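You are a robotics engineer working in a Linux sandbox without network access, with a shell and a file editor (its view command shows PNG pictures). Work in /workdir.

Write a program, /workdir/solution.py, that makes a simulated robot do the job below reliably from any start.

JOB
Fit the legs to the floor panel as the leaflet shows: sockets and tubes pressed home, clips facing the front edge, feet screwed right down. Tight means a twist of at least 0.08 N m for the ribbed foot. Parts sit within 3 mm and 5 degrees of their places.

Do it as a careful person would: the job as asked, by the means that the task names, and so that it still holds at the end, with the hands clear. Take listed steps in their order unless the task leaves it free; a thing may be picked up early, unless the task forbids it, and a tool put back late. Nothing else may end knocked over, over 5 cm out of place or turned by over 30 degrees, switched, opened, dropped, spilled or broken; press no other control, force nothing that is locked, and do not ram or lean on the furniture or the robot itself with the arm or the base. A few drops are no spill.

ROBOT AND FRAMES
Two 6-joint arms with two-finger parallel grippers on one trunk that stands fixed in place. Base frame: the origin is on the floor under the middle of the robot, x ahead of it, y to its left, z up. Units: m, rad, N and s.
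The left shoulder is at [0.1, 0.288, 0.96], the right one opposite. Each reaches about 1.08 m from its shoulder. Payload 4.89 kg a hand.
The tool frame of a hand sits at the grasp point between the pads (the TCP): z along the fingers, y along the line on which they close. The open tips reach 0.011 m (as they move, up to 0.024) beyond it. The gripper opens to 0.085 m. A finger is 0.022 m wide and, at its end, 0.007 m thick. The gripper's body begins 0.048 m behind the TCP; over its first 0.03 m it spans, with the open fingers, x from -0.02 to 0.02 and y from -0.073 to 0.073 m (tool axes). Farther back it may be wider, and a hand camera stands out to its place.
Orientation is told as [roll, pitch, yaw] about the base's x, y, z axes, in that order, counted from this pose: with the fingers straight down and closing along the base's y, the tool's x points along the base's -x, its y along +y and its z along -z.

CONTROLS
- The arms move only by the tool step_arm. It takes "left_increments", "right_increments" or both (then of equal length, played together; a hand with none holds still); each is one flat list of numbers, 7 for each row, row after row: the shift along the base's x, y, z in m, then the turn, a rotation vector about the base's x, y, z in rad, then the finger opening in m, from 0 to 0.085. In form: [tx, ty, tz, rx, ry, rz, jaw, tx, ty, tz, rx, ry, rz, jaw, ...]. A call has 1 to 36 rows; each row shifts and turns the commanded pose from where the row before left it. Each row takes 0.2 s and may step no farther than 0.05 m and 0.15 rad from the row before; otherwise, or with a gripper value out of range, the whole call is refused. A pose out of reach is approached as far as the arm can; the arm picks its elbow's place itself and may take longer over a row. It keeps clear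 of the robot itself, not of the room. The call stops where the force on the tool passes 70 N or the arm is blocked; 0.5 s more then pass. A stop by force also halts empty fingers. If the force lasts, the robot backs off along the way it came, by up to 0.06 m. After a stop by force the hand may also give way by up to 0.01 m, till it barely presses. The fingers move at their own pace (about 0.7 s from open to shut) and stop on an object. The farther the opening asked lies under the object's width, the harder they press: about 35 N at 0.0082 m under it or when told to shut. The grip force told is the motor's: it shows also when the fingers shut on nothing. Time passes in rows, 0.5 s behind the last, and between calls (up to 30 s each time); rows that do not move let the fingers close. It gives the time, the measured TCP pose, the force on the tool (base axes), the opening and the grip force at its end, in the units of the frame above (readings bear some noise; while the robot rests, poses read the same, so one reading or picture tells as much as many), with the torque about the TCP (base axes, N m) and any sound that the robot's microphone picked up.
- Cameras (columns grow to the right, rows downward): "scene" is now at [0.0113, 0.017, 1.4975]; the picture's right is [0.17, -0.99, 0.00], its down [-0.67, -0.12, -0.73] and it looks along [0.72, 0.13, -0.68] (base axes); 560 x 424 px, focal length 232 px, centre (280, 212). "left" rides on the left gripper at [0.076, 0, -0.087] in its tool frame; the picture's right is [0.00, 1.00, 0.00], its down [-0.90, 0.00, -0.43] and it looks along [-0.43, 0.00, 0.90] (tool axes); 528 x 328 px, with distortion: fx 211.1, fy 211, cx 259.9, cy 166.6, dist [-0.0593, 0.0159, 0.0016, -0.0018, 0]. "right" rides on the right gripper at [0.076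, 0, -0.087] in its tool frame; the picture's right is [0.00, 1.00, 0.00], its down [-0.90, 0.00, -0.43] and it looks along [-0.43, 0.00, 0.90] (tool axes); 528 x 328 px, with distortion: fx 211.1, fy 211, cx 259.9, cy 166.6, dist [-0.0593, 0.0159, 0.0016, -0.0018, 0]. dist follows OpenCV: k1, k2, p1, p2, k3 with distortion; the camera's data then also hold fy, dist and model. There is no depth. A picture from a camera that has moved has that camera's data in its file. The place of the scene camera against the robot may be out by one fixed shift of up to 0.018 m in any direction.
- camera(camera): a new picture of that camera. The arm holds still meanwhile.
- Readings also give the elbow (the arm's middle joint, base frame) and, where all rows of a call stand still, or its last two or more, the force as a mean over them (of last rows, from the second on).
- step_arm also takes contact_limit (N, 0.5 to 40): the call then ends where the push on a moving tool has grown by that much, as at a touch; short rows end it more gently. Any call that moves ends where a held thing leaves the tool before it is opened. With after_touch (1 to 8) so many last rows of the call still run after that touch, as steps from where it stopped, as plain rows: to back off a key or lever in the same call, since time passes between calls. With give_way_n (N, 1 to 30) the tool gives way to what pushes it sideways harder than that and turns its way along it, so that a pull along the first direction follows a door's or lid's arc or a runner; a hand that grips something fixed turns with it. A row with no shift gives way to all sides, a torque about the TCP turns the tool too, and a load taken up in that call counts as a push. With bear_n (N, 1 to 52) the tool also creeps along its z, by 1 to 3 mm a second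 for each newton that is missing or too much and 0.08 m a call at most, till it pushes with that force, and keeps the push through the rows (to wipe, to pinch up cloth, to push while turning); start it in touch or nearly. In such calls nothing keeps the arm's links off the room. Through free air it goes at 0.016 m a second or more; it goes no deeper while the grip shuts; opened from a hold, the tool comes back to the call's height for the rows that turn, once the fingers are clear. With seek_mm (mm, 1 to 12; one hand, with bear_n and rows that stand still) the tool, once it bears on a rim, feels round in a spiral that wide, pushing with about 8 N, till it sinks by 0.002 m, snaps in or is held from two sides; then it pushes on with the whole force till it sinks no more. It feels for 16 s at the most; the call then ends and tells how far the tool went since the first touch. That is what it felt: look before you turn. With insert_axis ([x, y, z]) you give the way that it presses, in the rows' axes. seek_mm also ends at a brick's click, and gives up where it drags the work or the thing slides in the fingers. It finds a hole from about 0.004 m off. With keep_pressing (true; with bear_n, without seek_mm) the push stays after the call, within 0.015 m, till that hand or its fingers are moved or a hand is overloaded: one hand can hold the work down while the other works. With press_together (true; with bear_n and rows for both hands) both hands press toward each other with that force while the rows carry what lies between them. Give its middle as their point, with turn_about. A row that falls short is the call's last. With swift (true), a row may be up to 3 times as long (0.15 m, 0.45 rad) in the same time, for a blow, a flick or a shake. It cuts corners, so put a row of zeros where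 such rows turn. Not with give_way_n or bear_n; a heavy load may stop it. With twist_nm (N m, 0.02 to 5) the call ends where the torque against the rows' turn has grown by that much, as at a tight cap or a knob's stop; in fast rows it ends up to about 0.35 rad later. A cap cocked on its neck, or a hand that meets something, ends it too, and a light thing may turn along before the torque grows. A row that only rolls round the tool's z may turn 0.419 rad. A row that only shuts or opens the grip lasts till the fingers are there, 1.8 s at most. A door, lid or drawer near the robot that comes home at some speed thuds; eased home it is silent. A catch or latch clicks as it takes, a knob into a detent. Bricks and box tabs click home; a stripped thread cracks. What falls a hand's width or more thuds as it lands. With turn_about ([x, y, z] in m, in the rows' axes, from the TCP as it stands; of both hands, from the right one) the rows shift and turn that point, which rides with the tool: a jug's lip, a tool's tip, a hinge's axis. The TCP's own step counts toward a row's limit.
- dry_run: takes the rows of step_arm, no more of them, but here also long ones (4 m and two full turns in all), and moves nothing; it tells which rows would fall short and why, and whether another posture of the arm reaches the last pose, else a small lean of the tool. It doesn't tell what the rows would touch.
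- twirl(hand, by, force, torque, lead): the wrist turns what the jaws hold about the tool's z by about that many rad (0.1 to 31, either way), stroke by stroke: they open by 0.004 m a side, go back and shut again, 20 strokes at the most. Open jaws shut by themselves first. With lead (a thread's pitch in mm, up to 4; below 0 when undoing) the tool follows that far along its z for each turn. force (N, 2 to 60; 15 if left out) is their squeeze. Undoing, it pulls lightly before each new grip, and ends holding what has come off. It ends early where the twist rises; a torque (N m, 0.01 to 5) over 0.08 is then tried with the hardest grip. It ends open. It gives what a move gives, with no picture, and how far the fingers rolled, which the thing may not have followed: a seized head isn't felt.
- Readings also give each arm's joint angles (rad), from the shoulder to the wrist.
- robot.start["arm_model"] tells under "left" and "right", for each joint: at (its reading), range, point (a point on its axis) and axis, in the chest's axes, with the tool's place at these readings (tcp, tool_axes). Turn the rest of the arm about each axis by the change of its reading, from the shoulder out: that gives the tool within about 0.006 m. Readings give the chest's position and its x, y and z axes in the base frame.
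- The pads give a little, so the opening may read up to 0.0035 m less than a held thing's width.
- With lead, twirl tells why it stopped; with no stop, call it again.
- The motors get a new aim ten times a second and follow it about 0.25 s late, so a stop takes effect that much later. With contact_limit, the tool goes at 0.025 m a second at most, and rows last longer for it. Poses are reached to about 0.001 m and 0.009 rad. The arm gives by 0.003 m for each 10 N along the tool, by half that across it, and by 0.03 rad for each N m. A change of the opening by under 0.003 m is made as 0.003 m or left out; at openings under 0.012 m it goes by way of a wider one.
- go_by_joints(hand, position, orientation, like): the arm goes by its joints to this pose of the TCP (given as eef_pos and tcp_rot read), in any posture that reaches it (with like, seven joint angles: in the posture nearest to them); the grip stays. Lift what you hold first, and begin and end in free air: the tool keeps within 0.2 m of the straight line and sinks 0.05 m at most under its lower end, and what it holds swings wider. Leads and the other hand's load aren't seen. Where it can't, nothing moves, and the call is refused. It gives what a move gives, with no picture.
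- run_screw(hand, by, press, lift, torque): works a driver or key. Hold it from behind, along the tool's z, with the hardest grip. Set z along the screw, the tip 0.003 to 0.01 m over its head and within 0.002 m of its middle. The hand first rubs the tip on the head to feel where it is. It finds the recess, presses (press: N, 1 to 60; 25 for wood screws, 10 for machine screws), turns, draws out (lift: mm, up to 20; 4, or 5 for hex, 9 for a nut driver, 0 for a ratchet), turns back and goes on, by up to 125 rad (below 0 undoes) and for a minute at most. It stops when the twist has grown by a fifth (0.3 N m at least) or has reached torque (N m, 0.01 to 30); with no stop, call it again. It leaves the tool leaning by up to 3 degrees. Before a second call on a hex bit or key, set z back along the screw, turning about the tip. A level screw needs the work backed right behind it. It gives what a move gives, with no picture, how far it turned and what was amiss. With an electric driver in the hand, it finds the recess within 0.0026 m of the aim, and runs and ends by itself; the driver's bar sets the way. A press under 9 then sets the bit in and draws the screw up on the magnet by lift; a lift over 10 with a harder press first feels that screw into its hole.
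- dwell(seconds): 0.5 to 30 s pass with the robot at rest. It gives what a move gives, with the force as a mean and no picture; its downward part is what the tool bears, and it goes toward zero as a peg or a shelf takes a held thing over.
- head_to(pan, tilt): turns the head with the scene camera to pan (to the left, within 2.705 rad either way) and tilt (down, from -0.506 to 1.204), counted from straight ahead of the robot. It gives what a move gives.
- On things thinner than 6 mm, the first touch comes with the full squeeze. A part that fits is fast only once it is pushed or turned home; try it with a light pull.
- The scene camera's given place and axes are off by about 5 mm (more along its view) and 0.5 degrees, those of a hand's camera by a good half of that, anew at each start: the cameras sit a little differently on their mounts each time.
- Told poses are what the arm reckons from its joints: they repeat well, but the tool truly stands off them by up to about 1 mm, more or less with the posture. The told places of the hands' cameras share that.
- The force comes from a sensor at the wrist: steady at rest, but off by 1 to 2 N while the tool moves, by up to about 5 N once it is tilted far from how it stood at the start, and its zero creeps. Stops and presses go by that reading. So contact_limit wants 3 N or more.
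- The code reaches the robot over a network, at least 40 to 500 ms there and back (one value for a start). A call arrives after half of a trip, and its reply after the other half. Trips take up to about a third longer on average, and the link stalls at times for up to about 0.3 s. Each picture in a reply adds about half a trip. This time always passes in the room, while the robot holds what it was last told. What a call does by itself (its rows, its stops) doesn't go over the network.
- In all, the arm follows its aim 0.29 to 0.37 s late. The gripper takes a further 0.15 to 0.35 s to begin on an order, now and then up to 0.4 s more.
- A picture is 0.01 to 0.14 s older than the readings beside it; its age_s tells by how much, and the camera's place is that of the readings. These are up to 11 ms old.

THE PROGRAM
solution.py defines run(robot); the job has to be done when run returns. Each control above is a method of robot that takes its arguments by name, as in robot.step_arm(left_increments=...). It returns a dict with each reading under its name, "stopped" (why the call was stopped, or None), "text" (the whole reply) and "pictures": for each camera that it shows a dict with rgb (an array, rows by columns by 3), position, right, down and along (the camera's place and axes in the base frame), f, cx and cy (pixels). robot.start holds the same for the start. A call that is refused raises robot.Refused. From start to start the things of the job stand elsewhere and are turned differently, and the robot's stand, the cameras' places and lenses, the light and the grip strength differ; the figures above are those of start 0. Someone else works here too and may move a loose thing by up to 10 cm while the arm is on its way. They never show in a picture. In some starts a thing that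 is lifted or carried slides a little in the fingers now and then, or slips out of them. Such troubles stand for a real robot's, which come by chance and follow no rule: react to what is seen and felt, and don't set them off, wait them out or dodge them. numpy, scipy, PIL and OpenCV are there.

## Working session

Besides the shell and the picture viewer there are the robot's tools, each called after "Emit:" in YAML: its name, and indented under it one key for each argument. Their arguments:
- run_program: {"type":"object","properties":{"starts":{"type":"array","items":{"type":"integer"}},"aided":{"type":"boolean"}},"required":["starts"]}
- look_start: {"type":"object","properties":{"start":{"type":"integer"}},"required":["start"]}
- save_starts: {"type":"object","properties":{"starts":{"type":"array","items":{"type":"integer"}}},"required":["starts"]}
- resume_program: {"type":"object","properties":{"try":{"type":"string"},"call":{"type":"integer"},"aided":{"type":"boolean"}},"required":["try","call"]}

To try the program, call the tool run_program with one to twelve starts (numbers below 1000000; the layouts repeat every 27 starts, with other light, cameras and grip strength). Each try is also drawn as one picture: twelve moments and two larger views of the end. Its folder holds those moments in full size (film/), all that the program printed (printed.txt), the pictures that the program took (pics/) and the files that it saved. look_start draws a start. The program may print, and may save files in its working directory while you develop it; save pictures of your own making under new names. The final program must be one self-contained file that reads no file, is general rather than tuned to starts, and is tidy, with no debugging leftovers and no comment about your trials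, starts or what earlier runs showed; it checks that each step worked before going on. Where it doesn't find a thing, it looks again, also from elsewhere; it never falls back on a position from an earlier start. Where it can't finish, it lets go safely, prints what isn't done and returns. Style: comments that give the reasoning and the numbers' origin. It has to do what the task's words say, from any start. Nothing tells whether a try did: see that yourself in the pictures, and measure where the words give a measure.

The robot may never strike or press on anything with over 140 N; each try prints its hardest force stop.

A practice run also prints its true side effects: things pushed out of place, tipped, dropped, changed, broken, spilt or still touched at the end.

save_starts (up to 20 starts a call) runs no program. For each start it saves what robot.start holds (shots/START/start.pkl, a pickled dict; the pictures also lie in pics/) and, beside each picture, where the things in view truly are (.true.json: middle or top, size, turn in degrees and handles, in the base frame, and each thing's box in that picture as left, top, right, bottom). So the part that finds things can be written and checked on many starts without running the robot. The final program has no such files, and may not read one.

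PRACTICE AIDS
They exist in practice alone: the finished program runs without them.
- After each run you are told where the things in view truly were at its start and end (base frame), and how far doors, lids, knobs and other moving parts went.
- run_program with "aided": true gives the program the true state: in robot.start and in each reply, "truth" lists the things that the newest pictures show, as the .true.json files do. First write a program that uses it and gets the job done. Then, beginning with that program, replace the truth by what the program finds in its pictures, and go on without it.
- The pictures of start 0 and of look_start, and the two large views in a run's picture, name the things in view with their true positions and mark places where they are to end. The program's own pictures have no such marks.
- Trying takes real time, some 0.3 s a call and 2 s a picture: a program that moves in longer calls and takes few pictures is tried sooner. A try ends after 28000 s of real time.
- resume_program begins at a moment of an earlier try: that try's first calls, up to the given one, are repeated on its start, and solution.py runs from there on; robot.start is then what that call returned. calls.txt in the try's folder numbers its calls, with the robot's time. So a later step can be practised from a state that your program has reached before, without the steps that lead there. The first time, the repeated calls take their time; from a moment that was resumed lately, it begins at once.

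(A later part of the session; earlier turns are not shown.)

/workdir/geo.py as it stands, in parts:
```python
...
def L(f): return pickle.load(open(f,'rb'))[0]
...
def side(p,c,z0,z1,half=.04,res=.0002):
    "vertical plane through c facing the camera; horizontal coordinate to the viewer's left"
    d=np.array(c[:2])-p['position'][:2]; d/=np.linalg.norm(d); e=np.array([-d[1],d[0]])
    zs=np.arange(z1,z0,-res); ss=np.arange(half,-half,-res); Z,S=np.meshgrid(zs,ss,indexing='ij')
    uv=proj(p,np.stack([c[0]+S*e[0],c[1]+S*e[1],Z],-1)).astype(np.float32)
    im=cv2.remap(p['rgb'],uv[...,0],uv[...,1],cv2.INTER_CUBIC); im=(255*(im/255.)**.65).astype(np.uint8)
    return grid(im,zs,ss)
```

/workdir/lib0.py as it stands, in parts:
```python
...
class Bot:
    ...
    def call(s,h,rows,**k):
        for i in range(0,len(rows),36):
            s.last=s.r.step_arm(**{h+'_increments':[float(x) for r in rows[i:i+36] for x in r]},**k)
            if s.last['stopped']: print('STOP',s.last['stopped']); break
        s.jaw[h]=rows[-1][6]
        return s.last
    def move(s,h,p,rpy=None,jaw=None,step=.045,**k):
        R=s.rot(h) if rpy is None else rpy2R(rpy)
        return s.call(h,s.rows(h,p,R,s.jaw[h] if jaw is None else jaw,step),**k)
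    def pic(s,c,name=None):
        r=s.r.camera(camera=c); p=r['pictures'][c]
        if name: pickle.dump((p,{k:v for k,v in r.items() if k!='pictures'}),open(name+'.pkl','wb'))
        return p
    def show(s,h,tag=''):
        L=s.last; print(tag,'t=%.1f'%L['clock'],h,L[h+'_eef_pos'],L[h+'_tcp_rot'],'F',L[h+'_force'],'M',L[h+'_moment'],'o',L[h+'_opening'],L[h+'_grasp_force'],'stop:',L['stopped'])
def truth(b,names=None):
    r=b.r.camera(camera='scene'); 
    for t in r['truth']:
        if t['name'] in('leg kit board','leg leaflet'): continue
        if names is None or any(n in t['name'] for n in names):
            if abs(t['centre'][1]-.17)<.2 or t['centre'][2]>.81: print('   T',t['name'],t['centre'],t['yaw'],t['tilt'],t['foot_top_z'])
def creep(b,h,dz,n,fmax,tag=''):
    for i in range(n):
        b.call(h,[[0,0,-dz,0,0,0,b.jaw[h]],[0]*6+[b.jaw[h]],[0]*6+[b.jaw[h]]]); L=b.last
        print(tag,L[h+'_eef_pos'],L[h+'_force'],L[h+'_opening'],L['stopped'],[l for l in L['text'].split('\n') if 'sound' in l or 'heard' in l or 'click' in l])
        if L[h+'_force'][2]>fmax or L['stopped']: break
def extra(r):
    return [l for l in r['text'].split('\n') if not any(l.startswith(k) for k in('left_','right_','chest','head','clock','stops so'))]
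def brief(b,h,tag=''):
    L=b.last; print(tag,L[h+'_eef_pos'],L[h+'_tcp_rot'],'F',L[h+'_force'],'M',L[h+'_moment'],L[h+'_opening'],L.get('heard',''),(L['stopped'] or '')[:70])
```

```bash
cd /workdir; cat runs/009_start1/printed.txt
```

```text
press [0.7501, 0.3047, 0.9239] [0.0, -0.002, 0.009] F [-1.3, 0.3, 12.2] M [-0.02, 0.16, 0.01] 0.0531  
turn [0.7502, 0.3046, 0.9236] [0.0, -0.003, -0.394] F [-1.8, 0.5, 14.2] M [-0.05, 0.14, 0.02] 0.0531  
turn [0.7502, 0.3047, 0.9231] [0.002, -0.005, -0.796] F [-1.7, 0.5, 13.9] M [-0.07, 0.13, 0.01] 0.0531  
turn [0.7502, 0.3047, 0.9228] [0.002, -0.003, -1.19] F [-1.0, -1.3, 14.0] M [-0.3, 0.19, 0.02] 0.0531  
turn [0.7504, 0.3046, 0.9226] [0.002, 0.0, -1.595] F [-1.2, 0.6, 14.0] M [-0.31, 0.19, 0.03] 0.0531  
turn [0.7505, 0.3049, 0.9224] [0.002, 0.002, -1.995] F [-1.3, -0.5, 14.5] M [-0.2, 0.15, -0.04] 0.0531  
turn [0.7505, 0.305, 0.9221] [0.003, 0.0, -2.395] F [-1.1, -0.8, 14.0] M [-0.16, 0.18, 0.0] 0.0531  
   T leg socket [0.75, 0.305, 0.778] -90.0 0 [0.759, 0.796]
   T leg tube [0.75, 0.305, 0.827] -90.0 0 [0.774, 0.879]
   T ribbed foot [0.751, 0.305, 0.896] 140.0 0 [0.872, 0.92]
open [0.7505, 0.3049, 0.9222] [0.003, 0.002, -2.395] F [-0.2, 0.7, -0.1] M [-0.13, -0.05, -0.03] 0.066 snap 
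regrip [0.7502, 0.3052, 0.9153] [0.0, 0.002, 2.408] F [-1.0, 0.3, 5.6] M [-0.06, 0.08, -0.01] 0.0535  
turn [0.7505, 0.3052, 0.9149] [-0.001, 0.001, 1.604] F [0.0, 0.7, 5.8] M [-0.12, 0.21, -0.01] 0.0535  
turn [0.7509, 0.3052, 0.9144] [-0.003, 0.001, 0.808] F [-0.6, 0.4, 7.2] M [-0.11, 0.1, 0.03] 0.0535  
turn [0.7506, 0.3051, 0.9137] [-0.005, 0.0, 0.007] F [-0.7, -1.2, 7.6] M [-0.16, 0.08, 0.01] 0.0535  
turn [0.7504, 0.3046, 0.9132] [-0.003, -0.002, -0.794] F [-0.5, -2.0, 7.3] M [-0.31, 0.13, 0.01] 0.0535  
turn [0.7504, 0.3043, 0.9129] [-0.003, -0.002, -1.593] F [-0.9, -1.5, 7.4] M [-0.15, 0.13, 0.03] 0.0535  
turn [0.75, 0.3045, 0.9124] [0.0, -0.002, -2.393] F [-0.8, -1.4, 7.8] M [-0.09, 0.1, 0.02] 0.0535  
   T leg socket [0.75, 0.305, 0.778] -90.0 0 [0.759, 0.796]
   T leg tube [0.751, 0.305, 0.827] -90.0 0 [0.774, 0.879]
   T ribbed foot [0.751, 0.305, 0.893] -135.0 0 [0.868, 0.917]
open [0.75, 0.3044, 0.9124] [-0.002, -0.002, -2.393] F [0.4, 0.3, 0.0] M [-0.07, 0.01, -0.01] 0.066  
regrip [0.7501, 0.305, 0.9089] [0.0, -0.002, 2.401] F [-0.7, 0.5, 5.8] M [-0.11, 0.09, -0.02] 0.0535  
turn [0.7504, 0.3051, 0.9084] [-0.002, -0.002, 1.607] F [-0.4, 0.9, 7.5] M [-0.1, 0.07, 0.01] 0.0535  
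turn [0.7507, 0.305, 0.9081] [-0.002, -0.002, 0.808] F [-0.1, 0.8, 7.5] M [-0.14, 0.04, 0.0] 0.0535  
turn [0.7508, 0.3048, 0.9076] [-0.003, -0.003, 0.007] F [1.8, -1.1, 7.8] M [-0.13, 0.0, 0.0] 0.0535  
turn [0.7506, 0.3051, 0.9069] [-0.002, 0.0, -0.792] F [-0.3, -0.4, 6.6] M [-0.3, 0.01, 0.0] 0.0535 pop 
turn [0.7504, 0.3048, 0.9064] [-0.003, 0.0, -1.592] F [-1.2, 0.2, 7.6] M [-0.08, 0.17, 0.0] 0.0535  
turn [0.7504, 0.3049, 0.9061] [-0.004, -0.002, -2.398] F [-2.1, 0.9, 7.8] M [-0.15, 0.22, 0.0] 0.0535  
   T leg socket [0.75, 0.305, 0.778] -90.0 0 [0.759, 0.796]
   T leg tube [0.75, 0.305, 0.827] -93.0 0 [0.774, 0.879]
   T ribbed foot [0.751, 0.305, 0.89] -50.0 0 [0.865, 0.914]
open [0.7504, 0.3049, 0.9062] [-0.004, -0.002, -2.398] F [0.4, 0.8, -0.1] M [-0.12, 0.03, -0.02] 0.066 snap 
regrip [0.7502, 0.305, 0.9026] [0.004, 0.002, 2.405] F [-0.3, 1.1, 6.5] M [-0.17, 0.1, -0.02] 0.0531  
turn [0.7501, 0.3049, 0.9021] [0.005, 0.002, 1.611] F [-1.0, 1.3, 7.9] M [-0.18, 0.11, 0.0] 0.0531  
turn [0.7497, 0.305, 0.9015] [0.005, 0.002, 0.806] F [-0.6, 1.6, 8.4] M [-0.19, 0.14, 0.01] 0.0531  
turn [0.7497, 0.3052, 0.9011] [0.003, 0.002, 0.009] F [-1.2, 1.5, 8.3] M [-0.17, 0.09, 0.0] 0.0531  
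turn [0.7499, 0.3056, 0.9005] [0.002, 0.002, -0.796] F [-1.1, 1.5, 7.7] M [-0.2, 0.14, 0.01] 0.0531  
turn [0.75, 0.3059, 0.9] [0.002, 0.0, -1.595] F [-1.0, 1.6, 7.8] M [-0.19, 0.1, 0.01] 0.0531  
turn [0.7504, 0.3058, 0.8995] [0.002, 0.0, -2.394] F [-1.6, 0.9, 8.2] M [-0.18, 0.06, -0.01] 0.0531  
   T leg socket [0.751, 0.305, 0.778] -90.0 0 [0.759, 0.796]
   T leg tube [0.75, 0.305, 0.827] -93.0 0 [0.774, 0.879]
   T ribbed foot [0.75, 0.305, 0.887] 35.0 0 [0.862, 0.911]
open [0.7503, 0.3058, 0.8996] [0.002, 0.0, -2.396] F [-0.1, 0.8, 0.1] M [-0.16, -0.02, -0.04] 0.0663  
regrip [0.7505, 0.3052, 0.8957] [0.002, 0.002, 2.403] F [-0.6, 1.1, 5.8] M [-0.17, 0.1, -0.01] 0.0528  
turn [0.7502, 0.3049, 0.8952] [0.002, 0.003, 1.608] F [-0.9, 1.1, 6.0] M [-0.16, 0.14, 0.01] 0.0528  
turn [0.75, 0.3054, 0.8945] [0.002, 0.004, 0.808] F [-1.9, 1.3, 8.0] M [-0.12, 0.15, -0.02] 0.0528  
turn [0.7499, 0.3057, 0.894] [0.0, 0.004, 0.007] F [-1.4, 1.1, 8.4] M [-0.17, 0.13, -0.01] 0.0525  
turn [0.7499, 0.306, 0.8937] [-0.002, 0.003, -0.794] F [-1.1, 1.2, 8.2] M [-0.18, 0.19, -0.01] 0.0525  
turn [0.7507, 0.3057, 0.8932] [-0.002, 0.002, -1.597] F [-0.6, 1.5, 7.9] M [-0.21, 0.14, 0.0] 0.0525 pop 
turn [0.7506, 0.3055, 0.8927] [0.0, 0.004, -2.393] F [1.0, 1.5, 7.0] M [-0.17, 0.05, -0.03] 0.0525  
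   T leg socket [0.751, 0.305, 0.778] -90.0 0 [0.759, 0.796]
   T leg tube [0.751, 0.305, 0.827] -95.0 0 [0.774, 0.879]
   T ribbed foot [0.75, 0.305, 0.884] 120.0 0 [0.859, 0.908]
open [0.7507, 0.3055, 0.8927] [-0.002, 0.004, -2.393] F [0.5, 1.2, -0.3] M [-0.19, 0.06, -0.04] 0.066 snap 
regrip [0.7508, 0.3056, 0.889] [0.004, 0.002, 2.407] F [-0.6, 0.8, 5.8] M [-0.11, 0.12, -0.05] 0.0531  
```

```bash
cd /workdir; tail -1 runs/009_start1/calls.txt; cat > body.py <<'E'
def run(robot):
    b=Bot(robot); h='left'; b.jaw[h]=0.0
    Z=[0]*7
    for i in range(30):
        a=.1
        b.call(h,[[0,0,-.004*a/2/np.pi,0,0,-a,0]]+[Z,Z,Z]); brief(b,h,'turn')
        if i%5==4: truth(b,['foot','tube','sock'])
        if b.last[h+'_moment'][2]>.7: break
    b.call(h,[[0]*6+[.066]]); brief(b,h,'open');truth(b,['foot','tube','sock'])
    b.pic('right','r0')
E
cat lib0.py body.py > solution.py
```

```text
199 261.9 s camera
```

Emit:
resume_program:
  try: "009_start1"
  call: 199
  aided: true

```text
start 1: the program ran to its end; ended at 313 s after 39 calls; force stops 0; side effects: none; picture: runs/010_start1/film.png
truly, at the start (base frame, m): plinth clip middle [0.913, 0.548, 0.766], turned -90.0 degrees; plinth clip middle [0.913, -0.208, 0.766], turned -90.0 degrees; leg socket middle [0.727, 0.432, 0.771], turned -90.0 degrees; leg tube middle [0.915, 0.41, 0.804], turned -90.0 degrees; ribbed foot middle [0.82, 0.432, 0.778], turned -90.0 degrees; leg socket middle [0.727, 0.527, 0.771], turned -90.0 degrees; leg tube middle [0.915, 0.475, 0.804], turned -90.0 degrees; ribbed foot middle [0.82, 0.527, 0.778], turned -90.0 degrees; leg socket middle [0.727, -0.092, 0.771], turned -90.0 degrees; leg tube middle [0.915, -0.07, 0.804], turned -90.0 degrees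; ribbed foot middle [0.82, -0.092, 0.778], turned -90.0 degrees; leg socket middle [0.727, -0.187, 0.771], turned -90.0 degrees; leg tube middle [0.915, -0.135, 0.804], turned -90.0 degrees; ribbed foot middle [0.82, -0.187, 0.778], turned -90.0 degrees
truly, at the end (base frame, m): plinth clip middle [0.913, 0.548, 0.766], turned -90.0 degrees; leg socket middle [0.751, 0.305, 0.778], turned -90.0 degrees; leg tube middle [0.751, 0.305, 0.827], turned -95.0 degrees; ribbed foot middle [0.751, 0.305, 0.882], turned -51.0 degrees; leg socket middle [0.727, 0.527, 0.771], turned -90.0 degrees; leg tube middle [0.915, 0.474, 0.804], turned -91.0 degrees; ribbed foot middle [0.82, 0.527, 0.778], turned -90.0 degrees; leg socket middle [0.727, -0.092, 0.771], turned -90.0 degrees; leg tube middle [0.915, -0.07, 0.804], turned -90.0 degrees; leg socket middle [0.727, -0.187, 0.771], turned -90.0 degrees; leg tube middle [0.915, -0.135, 0.804], turned -90.0 degrees; ribbed foot middle [0.82, -0.187, 0.778], turned -90.0 degrees; unit floor panel middle [0.821, 0.17, 0.761], turned -90.0 degrees; leg kit board middle [0.815, 0.17, 0.758], turned -90.0 degrees; leg leaflet middle [1.101, 0.131, 0.873], turned -87.0 degrees
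0.778] -90.0 0 [0.759, 0.796]
   T leg tube [0.751, 0.305, 0.827] -95.0 0 [0.774, 0.879]
   T ribbed foot [0.751, 0.305, 0.883] 34.0 0 [0.859, 0.907]
turn [0.7507, 0.3056, 0.8878] [0.002, 0.002, 0.806] F [-0.7, 1.0, 8.4] M [-0.11, 0.16, -0.02] 0.0531  
turn [0.7507, 0.3056, 0.8878] [0.0, 0.002, 0.707] F [-0.8, 1.1, 7.7] M [-0.08, 0.16, 0.01] 0.0531  
turn [0.7505, 0.3054, 0.8876] [0.0, -0.002, 0.607] F [0.8, 1.2, 7.8] M [-0.11, 0.1, -0.02] 0.0531  
turn [0.7508, 0.3054, 0.8876] [0.002, 0.0, 0.503] F [-1.2, 1.3, 8.2] M [-0.18, 0.11, 0.03] 0.0531  
turn [0.7508, 0.3054, 0.8875] [0.0, -0.002, 0.407] F [-0.8, 0.9, 8.1] M [-0.16, 0.18, -0.01] 0.0531  
   T leg socket [0.751, 0.305, 0.778] -90.0 0 [0.759, 0.796]
   T leg tube [0.751, 0.305, 0.827] -95.0 0 [0.774, 0.879]
   T ribbed foot [0.751, 0.305, 0.882] 6.0 0 [0.858, 0.906]
turn [0.7506, 0.3054, 0.8874] [0.0, -0.003, 0.309] F [0.3, 1.1, 7.3] M [-0.09, 0.09, -0.01] 0.0531  
turn [0.7506, 0.3054, 0.8874] [0.0, -0.003, 0.206] F [0.4, 1.4, 7.4] M [-0.16, 0.13, -0.01] 0.0531  
turn [0.7507, 0.3054, 0.8873] [0.0, -0.004, 0.107] F [0.2, 1.2, 7.3] M [-0.09, 0.06, -0.02] 0.0531  
turn [0.7506, 0.3054, 0.8872] [0.0, -0.005, 0.009] F [0.1, 1.4, 7.8] M [-0.14, 0.04, -0.01] 0.0531  
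turn [0.7507, 0.3053, 0.8872] [0.0, -0.004, -0.094] F [0.1, 1.3, 7.7] M [-0.13, 0.07, 0.0] 0.0531  
   T leg socket [0.751, 0.305, 0.778] -90.0 0 [0.759, 0.796]
   T leg tube [0.751, 0.305, 0.827] -95.0 0 [0.774, 0.879]
   T ribbed foot [0.751, 0.305, 0.882] -23.0 0 [0.858, 0.906]
turn [0.7509, 0.3054, 0.8871] [0.0, -0.002, -0.192] F [0.5, 1.8, 7.5] M [-0.18, -0.02, 0.01] 0.0531  
turn [0.7506, 0.3053, 0.8871] [0.0, -0.004, -0.29] F [0.5, 1.4, 7.7] M [-0.14, 0.11, -0.01] 0.0531  
turn [0.7507, 0.3053, 0.8871] [0.0, -0.004, -0.396] F [0.5, 1.2, 7.8] M [-0.11, 0.1, -0.02] 0.0531  
turn [0.7509, 0.3054, 0.887] [-0.002, -0.002, -0.496] F [0.7, 1.2, 7.3] M [-0.09, 0.02, 0.0] 0.0531  
turn [0.7509, 0.3053, 0.887] [-0.002, -0.003, -0.592] F [-1.7, 0.9, 8.0] M [-0.15, 0.15, -0.01] 0.0531  
   T leg socket [0.751, 0.305, 0.778] -90.0 0 [0.759, 0.796]
   T leg tube [0.751, 0.305, 0.827] -95.0 0 [0.774, 0.879]
   T ribbed foot [0.751, 0.305, 0.882] -51.0 0 [0.858, 0.906]
open [0.7508, 0.3053, 0.887] [-0.002, -0.003, -0.593] F [0.2, 1.0, 0.0] M [-0.16, 0.03, -0.02] 0.0663  
   T leg socket [0.751, 0.305, 0.778] -90.0 0 [0.759, 0.796]
   T leg tube [0.751, 0.305, 0.827] -95.0 0 [0.774, 0.879]
   T ribbed foot [0.751, 0.305, 0.882] -51.0 0 [0.858, 0.906]
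```

```bash
cd /workdir; head -22 runs/010_start1/printed.txt
```

```text
turn [0.7507, 0.3054, 0.889] [0.002, 0.002, 2.306] F [-0.6, 0.6, 5.9] M [-0.1, 0.15, -0.01] 0.0531  
turn [0.7507, 0.3054, 0.889] [0.002, 0.004, 2.204] F [-0.3, 0.5, 5.5] M [-0.09, 0.11, 0.01] 0.0531  
turn [0.7507, 0.3054, 0.8889] [0.002, 0.003, 2.105] F [-0.7, 1.2, 6.1] M [-0.18, 0.09, 0.01] 0.0531  
turn [0.7508, 0.3054, 0.8888] [0.002, 0.004, 2.004] F [-0.8, 0.7, 6.3] M [-0.13, 0.11, -0.02] 0.0531  
turn [0.7507, 0.3053, 0.8888] [0.002, 0.003, 1.904] F [0.0, 1.0, 6.2] M [-0.14, 0.16, -0.02] 0.0531  
   T leg socket [0.751, 0.305, 0.778] -90.0 0 [0.759, 0.796]
   T leg tube [0.751, 0.305, 0.827] -95.0 0 [0.774, 0.879]
   T ribbed foot [0.751, 0.305, 0.883] 92.0 0 [0.859, 0.907]
turn [0.7508, 0.3054, 0.8887] [0.002, 0.004, 1.806] F [-0.8, 1.1, 6.1] M [-0.18, 0.14, 0.01] 0.0531  
turn [0.7508, 0.3054, 0.8886] [0.002, 0.005, 1.709] F [-0.7, 0.7, 6.1] M [-0.09, 0.1, 0.01] 0.0531  
turn [0.7506, 0.3054, 0.8886] [0.0, 0.006, 1.602] F [-0.6, 1.1, 6.0] M [-0.17, 0.15, 0.0] 0.0531  
turn [0.7507, 0.3056, 0.8883] [0.002, 0.005, 1.504] F [-0.8, 0.8, 6.2] M [-0.1, 0.12, -0.02] 0.0531  
turn [0.7508, 0.3056, 0.8882] [0.002, 0.006, 1.407] F [-0.9, 1.2, 6.3] M [-0.18, 0.11, 0.0] 0.0531  
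   T leg socket [0.751, 0.305, 0.778] -90.0 0 [0.759, 0.796]
   T leg tube [0.751, 0.305, 0.827] -95.0 0 [0.774, 0.879]
   T ribbed foot [0.751, 0.305, 0.883] 63.0 0 [0.859, 0.907]
turn [0.7508, 0.3056, 0.8882] [0.002, 0.005, 1.305] F [-0.6, 1.4, 6.1] M [-0.2, 0.11, -0.01] 0.0531  
turn [0.7507, 0.3056, 0.8881] [0.002, 0.005, 1.204] F [-0.6, 1.2, 6.6] M [-0.16, 0.13, 0.01] 0.0531  
turn [0.7508, 0.3056, 0.888] [0.002, 0.005, 1.108] F [-0.6, 1.4, 8.1] M [-0.21, 0.19, 0.01] 0.0531  
turn [0.7507, 0.3056, 0.888] [0.002, 0.003, 1.003] F [-0.5, 1.0, 8.3] M [-0.12, 0.19, 0.02] 0.0531  
turn [0.7508, 0.3056, 0.8879] [0.002, 0.004, 0.904] F [-1.2, 1.1, 8.2] M [-0.14, 0.1, -0.02] 0.0531  
   T leg socket [0.751, 0.305, 0.778] -90.0 0 [0.759, 0.796]
```

```bash
cd /workdir; tail -1 runs/010_start1/calls.txt; cat > body.py <<'E'
def run(robot):
    b=Bot(robot); h='left'; b.jaw[h]=0.066
    Z=[0]*7
    b.call(h,[[0,0,0,0,0,.4,.066]]*7); b.move(h,[.7508,.3053,.905]); b.call(h,[Z]); b.call(h,[[0,0,-.003,0,0,0,0],Z,Z]); brief(b,h,'regrip')
    for i in range(40):
        a=.05 if i<20 else .15
        b.call(h,[[0,0,-.004*a/2/np.pi,0,0,-a,0]]+[Z,Z,Z]); brief(b,h,'turn')
        if i%5==4: truth(b,['foot','tube','sock'])
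        if b.last[h+'_moment'][2]>.7: break
    b.call(h,[[0]*6+[.066]]); brief(b,h,'open');truth(b,['foot','tube','sock'])
    b.pic('right','r0')
E
cat lib0.py body.py > solution.py
```

```text
238 313.2 s camera
```

Emit:
resume_program:
  try: "010_start1"
  call: 238
  aided: true

```text
start 1: the program ran to its end; ended at 349 s after 26 calls; force stops 0; side effects: none; picture: runs/011_start1/film.png
truly, at the start (base frame, m): plinth clip middle [0.913, 0.548, 0.766], turned -90.0 degrees; plinth clip middle [0.913, -0.208, 0.766], turned -90.0 degrees; leg socket middle [0.727, 0.432, 0.771], turned -90.0 degrees; leg tube middle [0.915, 0.41, 0.804], turned -90.0 degrees; ribbed foot middle [0.82, 0.432, 0.778], turned -90.0 degrees; leg socket middle [0.727, 0.527, 0.771], turned -90.0 degrees; leg tube middle [0.915, 0.475, 0.804], turned -90.0 degrees; ribbed foot middle [0.82, 0.527, 0.778], turned -90.0 degrees; leg socket middle [0.727, -0.092, 0.771], turned -90.0 degrees; leg tube middle [0.915, -0.07, 0.804], turned -90.0 degrees; ribbed foot middle [0.82, -0.092, 0.778], turned -90.0 degrees; leg socket middle [0.727, -0.187, 0.771], turned -90.0 degrees; leg tube middle [0.915, -0.135, 0.804], turned -90.0 degrees; ribbed foot middle [0.82, -0.187, 0.778], turned -90.0 degrees
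truly, at the end (base frame, m): plinth clip middle [0.913, 0.548, 0.766], turned -90.0 degrees; leg socket middle [0.751, 0.305, 0.778], turned -90.0 degrees; leg tube middle [0.751, 0.305, 0.827], turned -95.0 degrees; ribbed foot middle [0.751, 0.305, 0.881], turned -87.0 degrees; leg socket middle [0.727, 0.527, 0.771], turned -90.0 degrees; leg tube middle [0.915, 0.474, 0.804], turned -91.0 degrees; ribbed foot middle [0.82, 0.527, 0.778], turned -90.0 degrees; leg socket middle [0.727, -0.092, 0.771], turned -90.0 degrees; leg socket middle [0.727, -0.187, 0.771], turned -90.0 degrees; leg tube middle [0.915, -0.135, 0.804], turned -90.0 degrees; ribbed foot middle [0.82, -0.187, 0.778], turned -90.0 degrees; unit floor panel middle [0.821, 0.17, 0.761], turned -90.0 degrees; leg kit board middle [0.815, 0.17, 0.758], turned -90.0 degrees; leg leaflet middle [1.101, 0.131, 0.873], turned -87.0 degrees
.203] F [-0.4, 0.9, 5.6] M [-0.13, 0.15, -0.04] 0.0535  
turn [0.7506, 0.3057, 0.9052] [0.002, -0.002, 2.156] F [-0.4, 1.2, 5.6] M [-0.19, 0.15, -0.02] 0.0535  
turn [0.7507, 0.3057, 0.9052] [0.002, -0.002, 2.105] F [-0.6, 0.8, 5.7] M [-0.12, 0.18, -0.01] 0.0535  
turn [0.7507, 0.3057, 0.9052] [0.002, -0.002, 2.054] F [-1.0, 1.4, 5.3] M [-0.22, 0.12, 0.01] 0.0535  
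turn [0.7508, 0.3058, 0.9051] [0.002, -0.002, 2.011] F [-0.5, 1.2, 5.8] M [-0.17, 0.16, 0.02] 0.0535  
turn [0.7508, 0.3058, 0.9051] [0.002, -0.001, 1.958] F [-1.1, 0.8, 5.5] M [-0.12, 0.07, 0.04] 0.0535  
   T leg socket [0.751, 0.305, 0.778] -90.0 0 [0.759, 0.796]
   T leg tube [0.751, 0.305, 0.827] -95.0 0 [0.774, 0.879]
   T ribbed foot [0.751, 0.305, 0.881] -65.0 0 [0.857, 0.906]
turn [0.7508, 0.3058, 0.9051] [0.002, 0.0, 1.906] F [-0.5, 0.2, 5.7] M [-0.02, 0.16, 0.05] 0.0535  
turn [0.7508, 0.3058, 0.905] [0.002, 0.0, 1.859] F [-0.6, 1.4, 5.2] M [-0.22, 0.13, 0.07] 0.0535  
turn [0.7509, 0.3058, 0.905] [0.002, 0.0, 1.808] F [-0.5, 0.9, 5.7] M [-0.15, 0.15, 0.09] 0.0535  
turn [0.7509, 0.3059, 0.905] [0.002, 0.0, 1.756] F [-0.3, 0.4, 5.8] M [-0.07, 0.2, 0.09] 0.0535  
turn [0.7509, 0.3059, 0.9049] [0.002, 0.0, 1.71] F [-0.3, 0.8, 5.5] M [-0.14, 0.19, 0.11] 0.0535  
   T leg socket [0.751, 0.305, 0.778] -90.0 0 [0.759, 0.796]
   T leg tube [0.751, 0.305, 0.827] -95.0 0 [0.774, 0.879]
   T ribbed foot [0.751, 0.305, 0.881] -79.0 0 [0.857, 0.905]
turn [0.7509, 0.306, 0.9046] [0.002, 0.0, 1.66] F [-0.7, 0.8, 5.8] M [-0.12, 0.12, 0.12] 0.0535  
turn [0.7509, 0.306, 0.9046] [0.002, 0.002, 1.611] F [-1.1, 1.0, 5.4] M [-0.17, 0.07, 0.12] 0.0535  
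turn [0.7509, 0.306, 0.9045] [0.0, 0.002, 1.569] F [-0.6, 0.2, 5.8] M [-0.07, 0.15, 0.4] 0.0535  
turn [0.7509, 0.306, 0.9044] [0.0, 0.002, 1.531] F [-0.6, 0.0, 5.5] M [-0.13, 0.11, 0.69] 0.0535  
turn [0.7509, 0.3059, 0.9042] [-0.002, 0.002, 1.477] F [-0.7, 0.6, 5.6] M [-0.18, 0.08, 0.55] 0.0531  
   T leg socket [0.751, 0.305, 0.778] -90.0 0 [0.759, 0.796]
   T leg tube [0.751, 0.305, 0.827] -95.0 0 [0.774, 0.879]
   T ribbed foot [0.751, 0.305, 0.881] -87.0 0 [0.857, 0.905]
turn [0.7509, 0.306, 0.9041] [-0.002, 0.001, 1.43] F [-0.4, 0.4, 4.0] M [-0.13, 0.09, 0.73] 0.0528  
open [0.7509, 0.306, 0.9041] [-0.002, 0.001, 1.431] F [0.6, 0.8, -0.7] M [-0.14, 0.06, -0.01] 0.0663  
   T leg socket [0.751, 0.305, 0.778] -90.0 0 [0.759, 0.796]
   T leg tube [0.751, 0.305, 0.827] -95.0 0 [0.774, 0.879]
   T ribbed foot [0.751, 0.305, 0.881] -87.0 0 [0.857, 0.905]
```

```bash
cd /workdir; head -42 runs/011_start1/printed.txt | grep -v socket
```

```text
regrip [0.7505, 0.3057, 0.9052] [0.0, -0.002, 2.203] F [-0.4, 0.9, 5.6] M [-0.13, 0.15, -0.04] 0.0535  
turn [0.7506, 0.3057, 0.9052] [0.002, -0.002, 2.156] F [-0.4, 1.2, 5.6] M [-0.19, 0.15, -0.02] 0.0535  
turn [0.7507, 0.3057, 0.9052] [0.002, -0.002, 2.105] F [-0.6, 0.8, 5.7] M [-0.12, 0.18, -0.01] 0.0535  
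turn [0.7507, 0.3057, 0.9052] [0.002, -0.002, 2.054] F [-1.0, 1.4, 5.3] M [-0.22, 0.12, 0.01] 0.0535  
turn [0.7508, 0.3058, 0.9051] [0.002, -0.002, 2.011] F [-0.5, 1.2, 5.8] M [-0.17, 0.16, 0.02] 0.0535  
turn [0.7508, 0.3058, 0.9051] [0.002, -0.001, 1.958] F [-1.1, 0.8, 5.5] M [-0.12, 0.07, 0.04] 0.0535  
   T leg tube [0.751, 0.305, 0.827] -95.0 0 [0.774, 0.879]
   T ribbed foot [0.751, 0.305, 0.881] -65.0 0 [0.857, 0.906]
turn [0.7508, 0.3058, 0.9051] [0.002, 0.0, 1.906] F [-0.5, 0.2, 5.7] M [-0.02, 0.16, 0.05] 0.0535  
turn [0.7508, 0.3058, 0.905] [0.002, 0.0, 1.859] F [-0.6, 1.4, 5.2] M [-0.22, 0.13, 0.07] 0.0535  
turn [0.7509, 0.3058, 0.905] [0.002, 0.0, 1.808] F [-0.5, 0.9, 5.7] M [-0.15, 0.15, 0.09] 0.0535  
turn [0.7509, 0.3059, 0.905] [0.002, 0.0, 1.756] F [-0.3, 0.4, 5.8] M [-0.07, 0.2, 0.09] 0.0535  
turn [0.7509, 0.3059, 0.9049] [0.002, 0.0, 1.71] F [-0.3, 0.8, 5.5] M [-0.14, 0.19, 0.11] 0.0535  
   T leg tube [0.751, 0.305, 0.827] -95.0 0 [0.774, 0.879]
   T ribbed foot [0.751, 0.305, 0.881] -79.0 0 [0.857, 0.905]
turn [0.7509, 0.306, 0.9046] [0.002, 0.0, 1.66] F [-0.7, 0.8, 5.8] M [-0.12, 0.12, 0.12] 0.0535  
turn [0.7509, 0.306, 0.9046] [0.002, 0.002, 1.611] F [-1.1, 1.0, 5.4] M [-0.17, 0.07, 0.12] 0.0535  
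turn [0.7509, 0.306, 0.9045] [0.0, 0.002, 1.569] F [-0.6, 0.2, 5.8] M [-0.07, 0.15, 0.4] 0.0535  
turn [0.7509, 0.306, 0.9044] [0.0, 0.002, 1.531] F [-0.6, 0.0, 5.5] M [-0.13, 0.11, 0.69] 0.0535  
turn [0.7509, 0.3059, 0.9042] [-0.002, 0.002, 1.477] F [-0.7, 0.6, 5.6] M [-0.18, 0.08, 0.55] 0.0531  
   T leg tube [0.751, 0.305, 0.827] -95.0 0 [0.774, 0.879]
   T ribbed foot [0.751, 0.305, 0.881] -87.0 0 [0.857, 0.905]
turn [0.7509, 0.306, 0.9041] [-0.002, 0.001, 1.43] F [-0.4, 0.4, 4.0] M [-0.13, 0.09, 0.73] 0.0528  
open [0.7509, 0.306, 0.9041] [-0.002, 0.001, 1.431] F [0.6, 0.8, -0.7] M [-0.14, 0.06, -0.01] 0.0663  
   T leg tube [0.751, 0.305, 0.827] -95.0 0 [0.774, 0.879]
   T ribbed foot [0.751, 0.305, 0.881] -87.0 0 [0.857, 0.905]
```

```bash
cd /workdir; cat > body.py <<'E'
def run(robot):
    b=Bot(robot); h='left'; b.jaw[h]=0.06; Z=[0]*7
    H=[0.89,0.305]
    b.move(h,[0.727,0.527,0.93],[0,0,0],jaw=.062)
    b.move(h,[0.727,0.527,0.7925],[0,0,0]); b.call(h,[Z]); brief(b,h,'grip')
    b.move(h,[0.727,0.527,0.94],[0,0,0]); b.move(h,H+[.94]); b.move(h,H+[.82],[0,0,0])
    b.move(h,H+[.79],[0,0,0],contact_limit=5); brief(b,h,'touch')
    b.call(h,[Z]*5,bear_n=32); brief(b,h,'press'); print(extra(b.last))
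    b.call(h,[Z]*3); brief(b,h,'after')
    for i in range(10):
        b.call(h,[[0,0,.001,0,0,0,0],Z,Z]); brief(b,h,'pull')
    b.call(h,[Z]*5,bear_n=32); brief(b,h,'press')
    b.call(h,[[0]*6+[.06]]); brief(b,h,'open')
    b.move(h,H+[.93],[0,0,0]); b.move(h,[.915,.475,.93],jaw=.05); b.move(h,[.915,.475,.85],[0,0,0]); b.call(h,[Z]); brief(b,h,'grip')
    b.move(h,[.915,.475,.95]); b.move(h,H+[.95]); b.move(h,H+[.90],[0,0,0])
    b.move(h,H+[.86],[0,0,0],contact_limit=5); brief(b,h,'touch')
    b.call(h,[[0]*6+[.05]]); brief(b,h,'open')
    b.move(h,H+[.91],[0,0,0]); b.call(h,[[0]*6+[.022]]); truth(b)
    b.move(h,H+[.89],[0,0,0],contact_limit=5); brief(b,h,'touch')
    b.call(h,[Z]*5,bear_n=32); brief(b,h,'press'); print(extra(b.last))
    b.move(h,H+[.95],[0,0,0]); truth(b)
    b.move(h,[0.92,0.548,0.95],[0,0,0],jaw=.06)
    b.move(h,[0.92,0.548,0.83],[0,0,0])
    b.move(h,[0.92,0.548,0.783],[0,0,0],contact_limit=5); b.show(h)
    b.call(h,[[0]*6+[0.0]]); b.show(h,'grip');b.pic('left','l1')
    b.move(h,[0.92,0.548,0.93],[0,0,0])
    b.move(h,[0.75,0.305,0.93],[0,0,0]); b.show(h); b.pic('right','r0'); b.pic('left','l2'); truth(b)
    b.move(h,[0.75,0.305,0.915],[0,0,0]); b.show(h)
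    creep(b,h,.003,8,12,'clip')
    b.pic('right','r1')
    b.move(h,[0.75,0.305,0.845],[0,0,0],contact_limit=10); b.show(h)
    creep(b,h,.002,12,15,'clip')
    b.pic('right','r2'); b.pic('left','l3');truth(b)
    b.call(h,[[0]*6+[0.06]]); brief(b,h,'open')
    b.move(h,[0.75,0.305,0.96],[0,0,0]); b.pic('left','l4'); b.pic('right','r3'); truth(b)
E
cat lib0.py body.py > solution.py
```

```text
(no output)
```

Emit:
resume_program:
  try: "006_start1"
  call: 90
  aided: true

```text
start 1: the program ran to its end; ended at 217 s after 75 calls; force stops 0; side effects: none; picture: runs/012_start1/film.png
truly, at the start (base frame, m): plinth clip middle [0.913, 0.548, 0.766], turned -90.0 degrees; plinth clip middle [0.913, -0.208, 0.766], turned -90.0 degrees; leg socket middle [0.727, 0.432, 0.771], turned -90.0 degrees; leg tube middle [0.915, 0.41, 0.804], turned -90.0 degrees; ribbed foot middle [0.82, 0.432, 0.778], turned -90.0 degrees; leg socket middle [0.727, 0.527, 0.771], turned -90.0 degrees; leg tube middle [0.915, 0.475, 0.804], turned -90.0 degrees; ribbed foot middle [0.82, 0.527, 0.778], turned -90.0 degrees; leg socket middle [0.727, -0.092, 0.771], turned -90.0 degrees; leg tube middle [0.915, -0.07, 0.804], turned -90.0 degrees; ribbed foot middle [0.82, -0.092, 0.778], turned -90.0 degrees; leg socket middle [0.727, -0.187, 0.771], turned -90.0 degrees; leg tube middle [0.915, -0.135, 0.804], turned -90.0 degrees; ribbed foot middle [0.82, -0.187, 0.778], turned -90.0 degrees
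truly, at the end (base frame, m): plinth clip middle [0.745, 0.305, 0.81], turned -90.0 degrees; leg socket middle [0.751, 0.305, 0.778], turned -90.0 degrees; leg tube middle [0.751, 0.305, 0.827], turned -90.0 degrees; ribbed foot middle [0.82, 0.432, 0.778], turned -90.0 degrees; leg socket middle [0.891, 0.305, 0.778], turned -90.0 degrees; leg tube middle [0.891, 0.305, 0.828], turned -89.0 degrees; ribbed foot middle [0.82, 0.527, 0.778], turned -90.0 degrees; leg socket middle [0.727, -0.092, 0.771], turned -90.0 degrees; leg tube middle [0.915, -0.07, 0.804], turned -90.0 degrees; leg socket middle [0.727, -0.187, 0.771], turned -90.0 degrees; leg tube middle [0.915, -0.135, 0.804], turned -90.0 degrees; ribbed foot middle [0.82, -0.187, 0.778], turned -90.0 degrees; unit floor panel middle [0.821, 0.17, 0.761], turned -90.0 degrees; leg kit board middle [0.815, 0.17, 0.758], turned -90.0 degrees; leg leaflet middle [1.101, 0.131, 0.873], turned -87.0 degrees
16 29.4 stop: None
   T plinth clip [0.743, 0.305, 0.913] -90.0 0 [0.899, 0.928]
   T leg socket [0.751, 0.305, 0.778] -90.0 0 [0.759, 0.796]
   T leg tube [0.751, 0.305, 0.827] -90.0 0 [0.774, 0.879]
   T leg socket [0.891, 0.305, 0.778] -90.0 0 [0.759, 0.796]
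   T leg tube [0.891, 0.305, 0.828] -89.0 0 [0.775, 0.88]
   T unit floor panel [0.821, 0.17, 0.761] -90.0 0 [0.752, 0.77]
 t=186.1 left [0.7502, 0.3049, 0.9146] [-0.002, 0.0, 0.0] F [0.4, 0.9, -0.2] M [-0.18, 0.04, -0.02] o 0.0416 29.9 stop: None
clip [0.7501, 0.3047, 0.9116] [0.4, 0.8, 0.0] 0.0416 None []
clip [0.75, 0.3048, 0.9086] [0.1, 0.9, -0.5] 0.0416 None []
clip [0.75, 0.3047, 0.9058] [0.9, 0.1, -0.3] 0.0416 None []
clip [0.7499, 0.3048, 0.9025] [0.5, 0.6, 0.0] 0.0416 None []
clip [0.7501, 0.3047, 0.8998] [0.1, 0.8, 0.0] 0.0416 None []
clip [0.75, 0.3048, 0.8968] [0.6, 0.1, -0.3] 0.0416 None []
clip [0.7502, 0.3047, 0.8936] [0.4, 0.5, 0.1] 0.0416 None []
clip [0.75, 0.3049, 0.8908] [0.5, 0.4, 0.1] 0.0416 None []
 t=200.1 left [0.7503, 0.3055, 0.8452] [-0.002, 0.0, 0.0] F [0.0, 0.9, 0.3] M [-0.16, -0.04, -0.03] o 0.0416 30.0 stop: None
clip [0.7503, 0.3056, 0.843] [0.4, 0.9, 0.0] 0.0416 None []
clip [0.7501, 0.3056, 0.841] [0.2, 1.1, 0.2] 0.0416 None []
clip [0.75, 0.3055, 0.839] [0.0, 0.6, -0.2] 0.0416 None []
clip [0.7501, 0.3056, 0.837] [0.0, 0.3, 0.3] 0.0416 None []
clip [0.7502, 0.3053, 0.8358] [0.2, -0.2, 2.6] 0.0416 None []
clip [0.7504, 0.3052, 0.8353] [0.6, 0.0, 6.0] 0.0416 None []
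clip [0.7505, 0.3051, 0.835] [-0.3, -0.2, 9.1] 0.0416 None []
clip [0.7508, 0.3051, 0.8349] [-1.5, 0.3, 13.1] 0.0416 None []
clip [0.7508, 0.305, 0.8348] [-0.7, 0.8, 16.7] 0.0416 None []
   T plinth clip [0.744, 0.305, 0.818] -90.0 1 [0.803, 0.832]
   T leg socket [0.751, 0.305, 0.778] -90.0 0 [0.759, 0.796]
   T leg tube [0.751, 0.305, 0.827] -90.0 0 [0.774, 0.879]
   T leg socket [0.891, 0.305, 0.778] -90.0 0 [0.759, 0.796]
   T leg tube [0.891, 0.305, 0.828] -89.0 0 [0.775, 0.88]
   T unit floor panel [0.821, 0.17, 0.761] -90.0 0 [0.752, 0.77]
open [0.7515, 0.305, 0.8349] [-0.002, -0.007, 0.0] F [0.5, 0.5, -0.2] M [-0.12, 0.05, -0.01] 0.0604  
   T plinth clip [0.745, 0.305, 0.81] -90.0 0 [0.796, 0.824]
   T leg socket [0.751, 0.305, 0.778] -90.0 0 [0.759, 0.796]
   T leg tube [0.751, 0.305, 0.827] -90.0 0 [0.774, 0.879]
   T leg socket [0.891, 0.305, 0.778] -90.0 0 [0.759, 0.796]
   T leg tube [0.891, 0.305, 0.828] -89.0 0 [0.775, 0.88]
   T unit floor panel [0.821, 0.17, 0.761] -90.0 0 [0.752, 0.77]
```

```bash
cd /workdir; head -42 runs/012_start1/printed.txt | grep -v panel; python3 -c "
from geo import *
A=[side(L(f'runs/012_start1/r{i}.pkl'),[.75,.305],*z,.045) for i,z in enumerate([(.85,.97),(.83,.95),(.77,.89),(.77,.89)])]
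cv2.imwrite('/tmp/m.png',np.hstack([a[:600] for a in A])[...,::-1])"
```

```text
grip [0.7269, 0.5269, 0.793] [0.0, 0.0, 0.004] F [0.2, 0.4, 0.1] M [-0.05, 0.0, -0.01] 0.0409  
STOP stopped in row 1 (left hand): the force on the tool changed by as much as was asked; the commanded pose now lies on the row's line, as far along as the tool got
touch [0.8901, 0.3047, 0.8002] [0.0, -0.003, 0.004] F [0.2, 0.4, 1.3] M [-0.08, 0.02, -0.02] 0.0409  stopped in row 1 (left hand): the force on the tool changed by as much
press [0.891, 0.3052, 0.7966] [0.0, -0.007, 0.004] F [-8.1, 1.5, 28.6] M [-0.15, 0.29, 0.0] 0.0409 snap 
["left joints allow a turn about the tool's z of: [2.967, -2.967]", 'heard: snap']
after [0.8911, 0.3052, 0.7966] [0.0, -0.007, 0.004] F [-7.9, 1.5, 28.8] M [-0.17, 0.27, -0.01] 0.0409  
pull [0.8911, 0.3051, 0.7966] [0.0, -0.007, 0.004] F [-4.3, 1.6, 26.2] M [-0.15, 0.26, 0.0] 0.0409  
pull [0.8911, 0.3051, 0.7966] [0.0, -0.007, 0.004] F [-3.7, 1.6, 24.7] M [-0.14, 0.23, -0.01] 0.0409  
pull [0.8911, 0.3051, 0.7966] [0.002, -0.009, 0.004] F [-3.2, 1.8, 23.0] M [-0.17, 0.2, -0.01] 0.0409  
pull [0.8912, 0.3051, 0.7966] [0.002, -0.009, 0.004] F [-2.4, 1.5, 20.9] M [-0.13, 0.21, -0.01] 0.0409  
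pull [0.8912, 0.3051, 0.7966] [0.002, -0.009, 0.004] F [-2.0, 1.5, 19.3] M [-0.15, 0.2, -0.01] 0.0409  
pull [0.8912, 0.3051, 0.7966] [0.002, -0.009, 0.004] F [-1.6, 1.3, 17.4] M [-0.12, 0.15, -0.02] 0.0409  
pull [0.8912, 0.3051, 0.7966] [0.002, -0.007, 0.004] F [-0.8, 1.2, 15.7] M [-0.1, 0.15, -0.02] 0.0409  
pull [0.8912, 0.3051, 0.7966] [0.002, -0.007, 0.004] F [-0.7, 1.3, 13.6] M [-0.12, 0.08, -0.02] 0.0409  
pull [0.8912, 0.3051, 0.7966] [0.002, -0.007, 0.002] F [0.4, 0.9, 12.0] M [-0.06, 0.14, -0.03] 0.0409  
pull [0.8912, 0.305, 0.7966] [0.003, -0.007, 0.002] F [0.7, 1.0, 10.0] M [-0.08, 0.08, -0.03] 0.0409  
press [0.8913, 0.3051, 0.7965] [0.002, -0.009, 0.002] F [-5.5, 2.1, 31.3] M [-0.2, 0.35, -0.03] 0.0409  
open [0.8913, 0.3051, 0.7966] [0.002, -0.007, 0.002] F [0.5, 0.5, 0.2] M [-0.12, 0.03, -0.01] 0.0601  
grip [0.9152, 0.4751, 0.8499] [-0.003, 0.002, 0.002] F [0.2, 0.7, 0.0] M [-0.12, 0.02, -0.04] 0.032  
STOP stopped in row 1 (left hand): the force on the tool changed by as much as was asked; the commanded pose now lies on the row's line, as far along as the tool got
touch [0.8902, 0.305, 0.8734] [-0.004, 0.002, 0.002] F [0.6, 0.3, 0.7] M [-0.07, 0.02, 0.0] 0.032  stopped in row 1 (left hand): the force on the tool changed by as much
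open [0.8902, 0.305, 0.8734] [-0.004, 0.002, 0.002] F [0.3, 0.6, -0.1] M [-0.1, 0.03, -0.01] 0.0502  
   T leg socket [0.751, 0.305, 0.778] -90.0 0 [0.759, 0.796]
   T leg tube [0.751, 0.305, 0.827] -90.0 0 [0.774, 0.879]
   T leg socket [0.891, 0.305, 0.778] -90.0 0 [0.759, 0.796]
   T leg tube [0.89, 0.305, 0.828] -90.0 0 [0.775, 0.88]
STOP stopped in row 1 (left hand): the force on the tool changed by as much as was asked; the commanded pose now lies on the row's line, as far along as the tool got
touch [0.8899, 0.3046, 0.9042] [0.005, -0.003, 0.0] F [0.5, 0.5, 0.7] M [-0.12, 0.07, -0.03] 0.0221  stopped in row 1 (left hand): the force on the tool changed by as much
press [0.891, 0.3024, 0.9047] [-0.009, -0.01, 0.0] F [-0.9, -5.6, 30.2] M [-0.29, 0.23, 0.02] 0.0  
["left joints allow a turn about the tool's z of: [2.967, -2.967]"]
   T leg socket [0.751, 0.305, 0.778] -90.0 0 [0.759, 0.796]
   T leg tube [0.751, 0.305, 0.827] -90.0 0 [0.774, 0.879]
   T leg socket [0.891, 0.305, 0.778] -90.0 0 [0.759, 0.796]
   T leg tube [0.891, 0.305, 0.828] -89.0 0 [0.775, 0.88]
 t=178.5 left [0.9199, 0.5473, 0.7831] [0.0, 0.002, -0.002] F [0.3, 0.5, -0.4] M [-0.09, 0.01, -0.03] o 0.0601 0.1 stop: None
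grip t=180.6 left [0.9198, 0.5473, 0.7833] [0.0, 0.002, -0.002] F [0.4, 0.6, -0.5] M [-0.1, 0.03, -0.04] o 0.0416 29.3 stop: None
 t=184.6 left [0.75, 0.3048, 0.9305] [0.0, -0.002, 0.0] F [-0.1, 0.5, -0.6] M [-0.09, -0.02, -0.04] o 0.0416 29.4 stop: None
   T plinth clip [0.743, 0.305, 0.913] -90.0 0 [0.899, 0.928]
   T leg socket [0.751, 0.305, 0.778] -90.0 0 [0.759, 0.796]
   T leg tube [0.751, 0.305, 0.827] -90.0 0 [0.774, 0.879]
```

View /tmp/m.png

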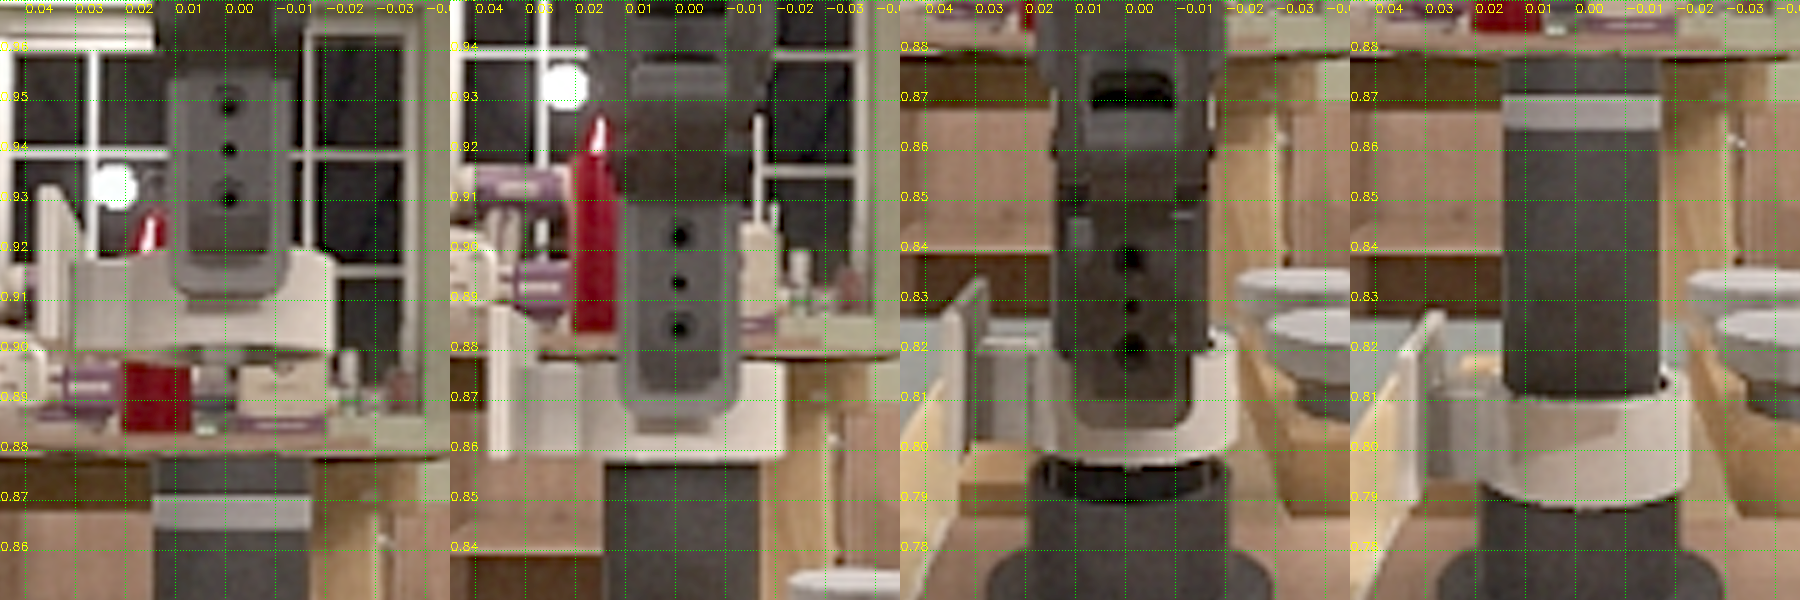

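```bash
cd /workdir; tail -1 runs/012_start1/calls.txt; cat > body.py <<'E'
def run(robot):
    b=Bot(robot); h='left'; b.jaw[h]=0.06; Z=[0]*7
    H=[0.891,0.305]
    b.move(h,H+[.93],[0,0,0],jaw=.022); S=[0]*6+[.022]
    b.move(h,H+[.89],[0,0,0],contact_limit=4); brief(b,h,'touch')
    for i in range(7):
        b.call(h,[[0,0,-.002,0,0,0,.022],S,S]); brief(b,h,'press')
    b.call(h,[[0,0,.03,0,0,0,.05]]); b.move(h,H+[.885],[0,0,0],jaw=.05); b.call(h,[Z]);brief(b,h,'grip')
    for d,n in (([.0005,0,0],8),([-.0005,0,0],14),([.0005,0,0],6),([0,.0005,0],6),([0,-.0005,0],6),([0,0,.002],10)):
        for i in range(n):
            b.call(h,[d+[0,0,0,0],Z,Z]); brief(b,h,str(d))
        truth(b,['tube'])
E
cat lib0.py body.py > solution.py
```

```text
165 217.1 s camera
```

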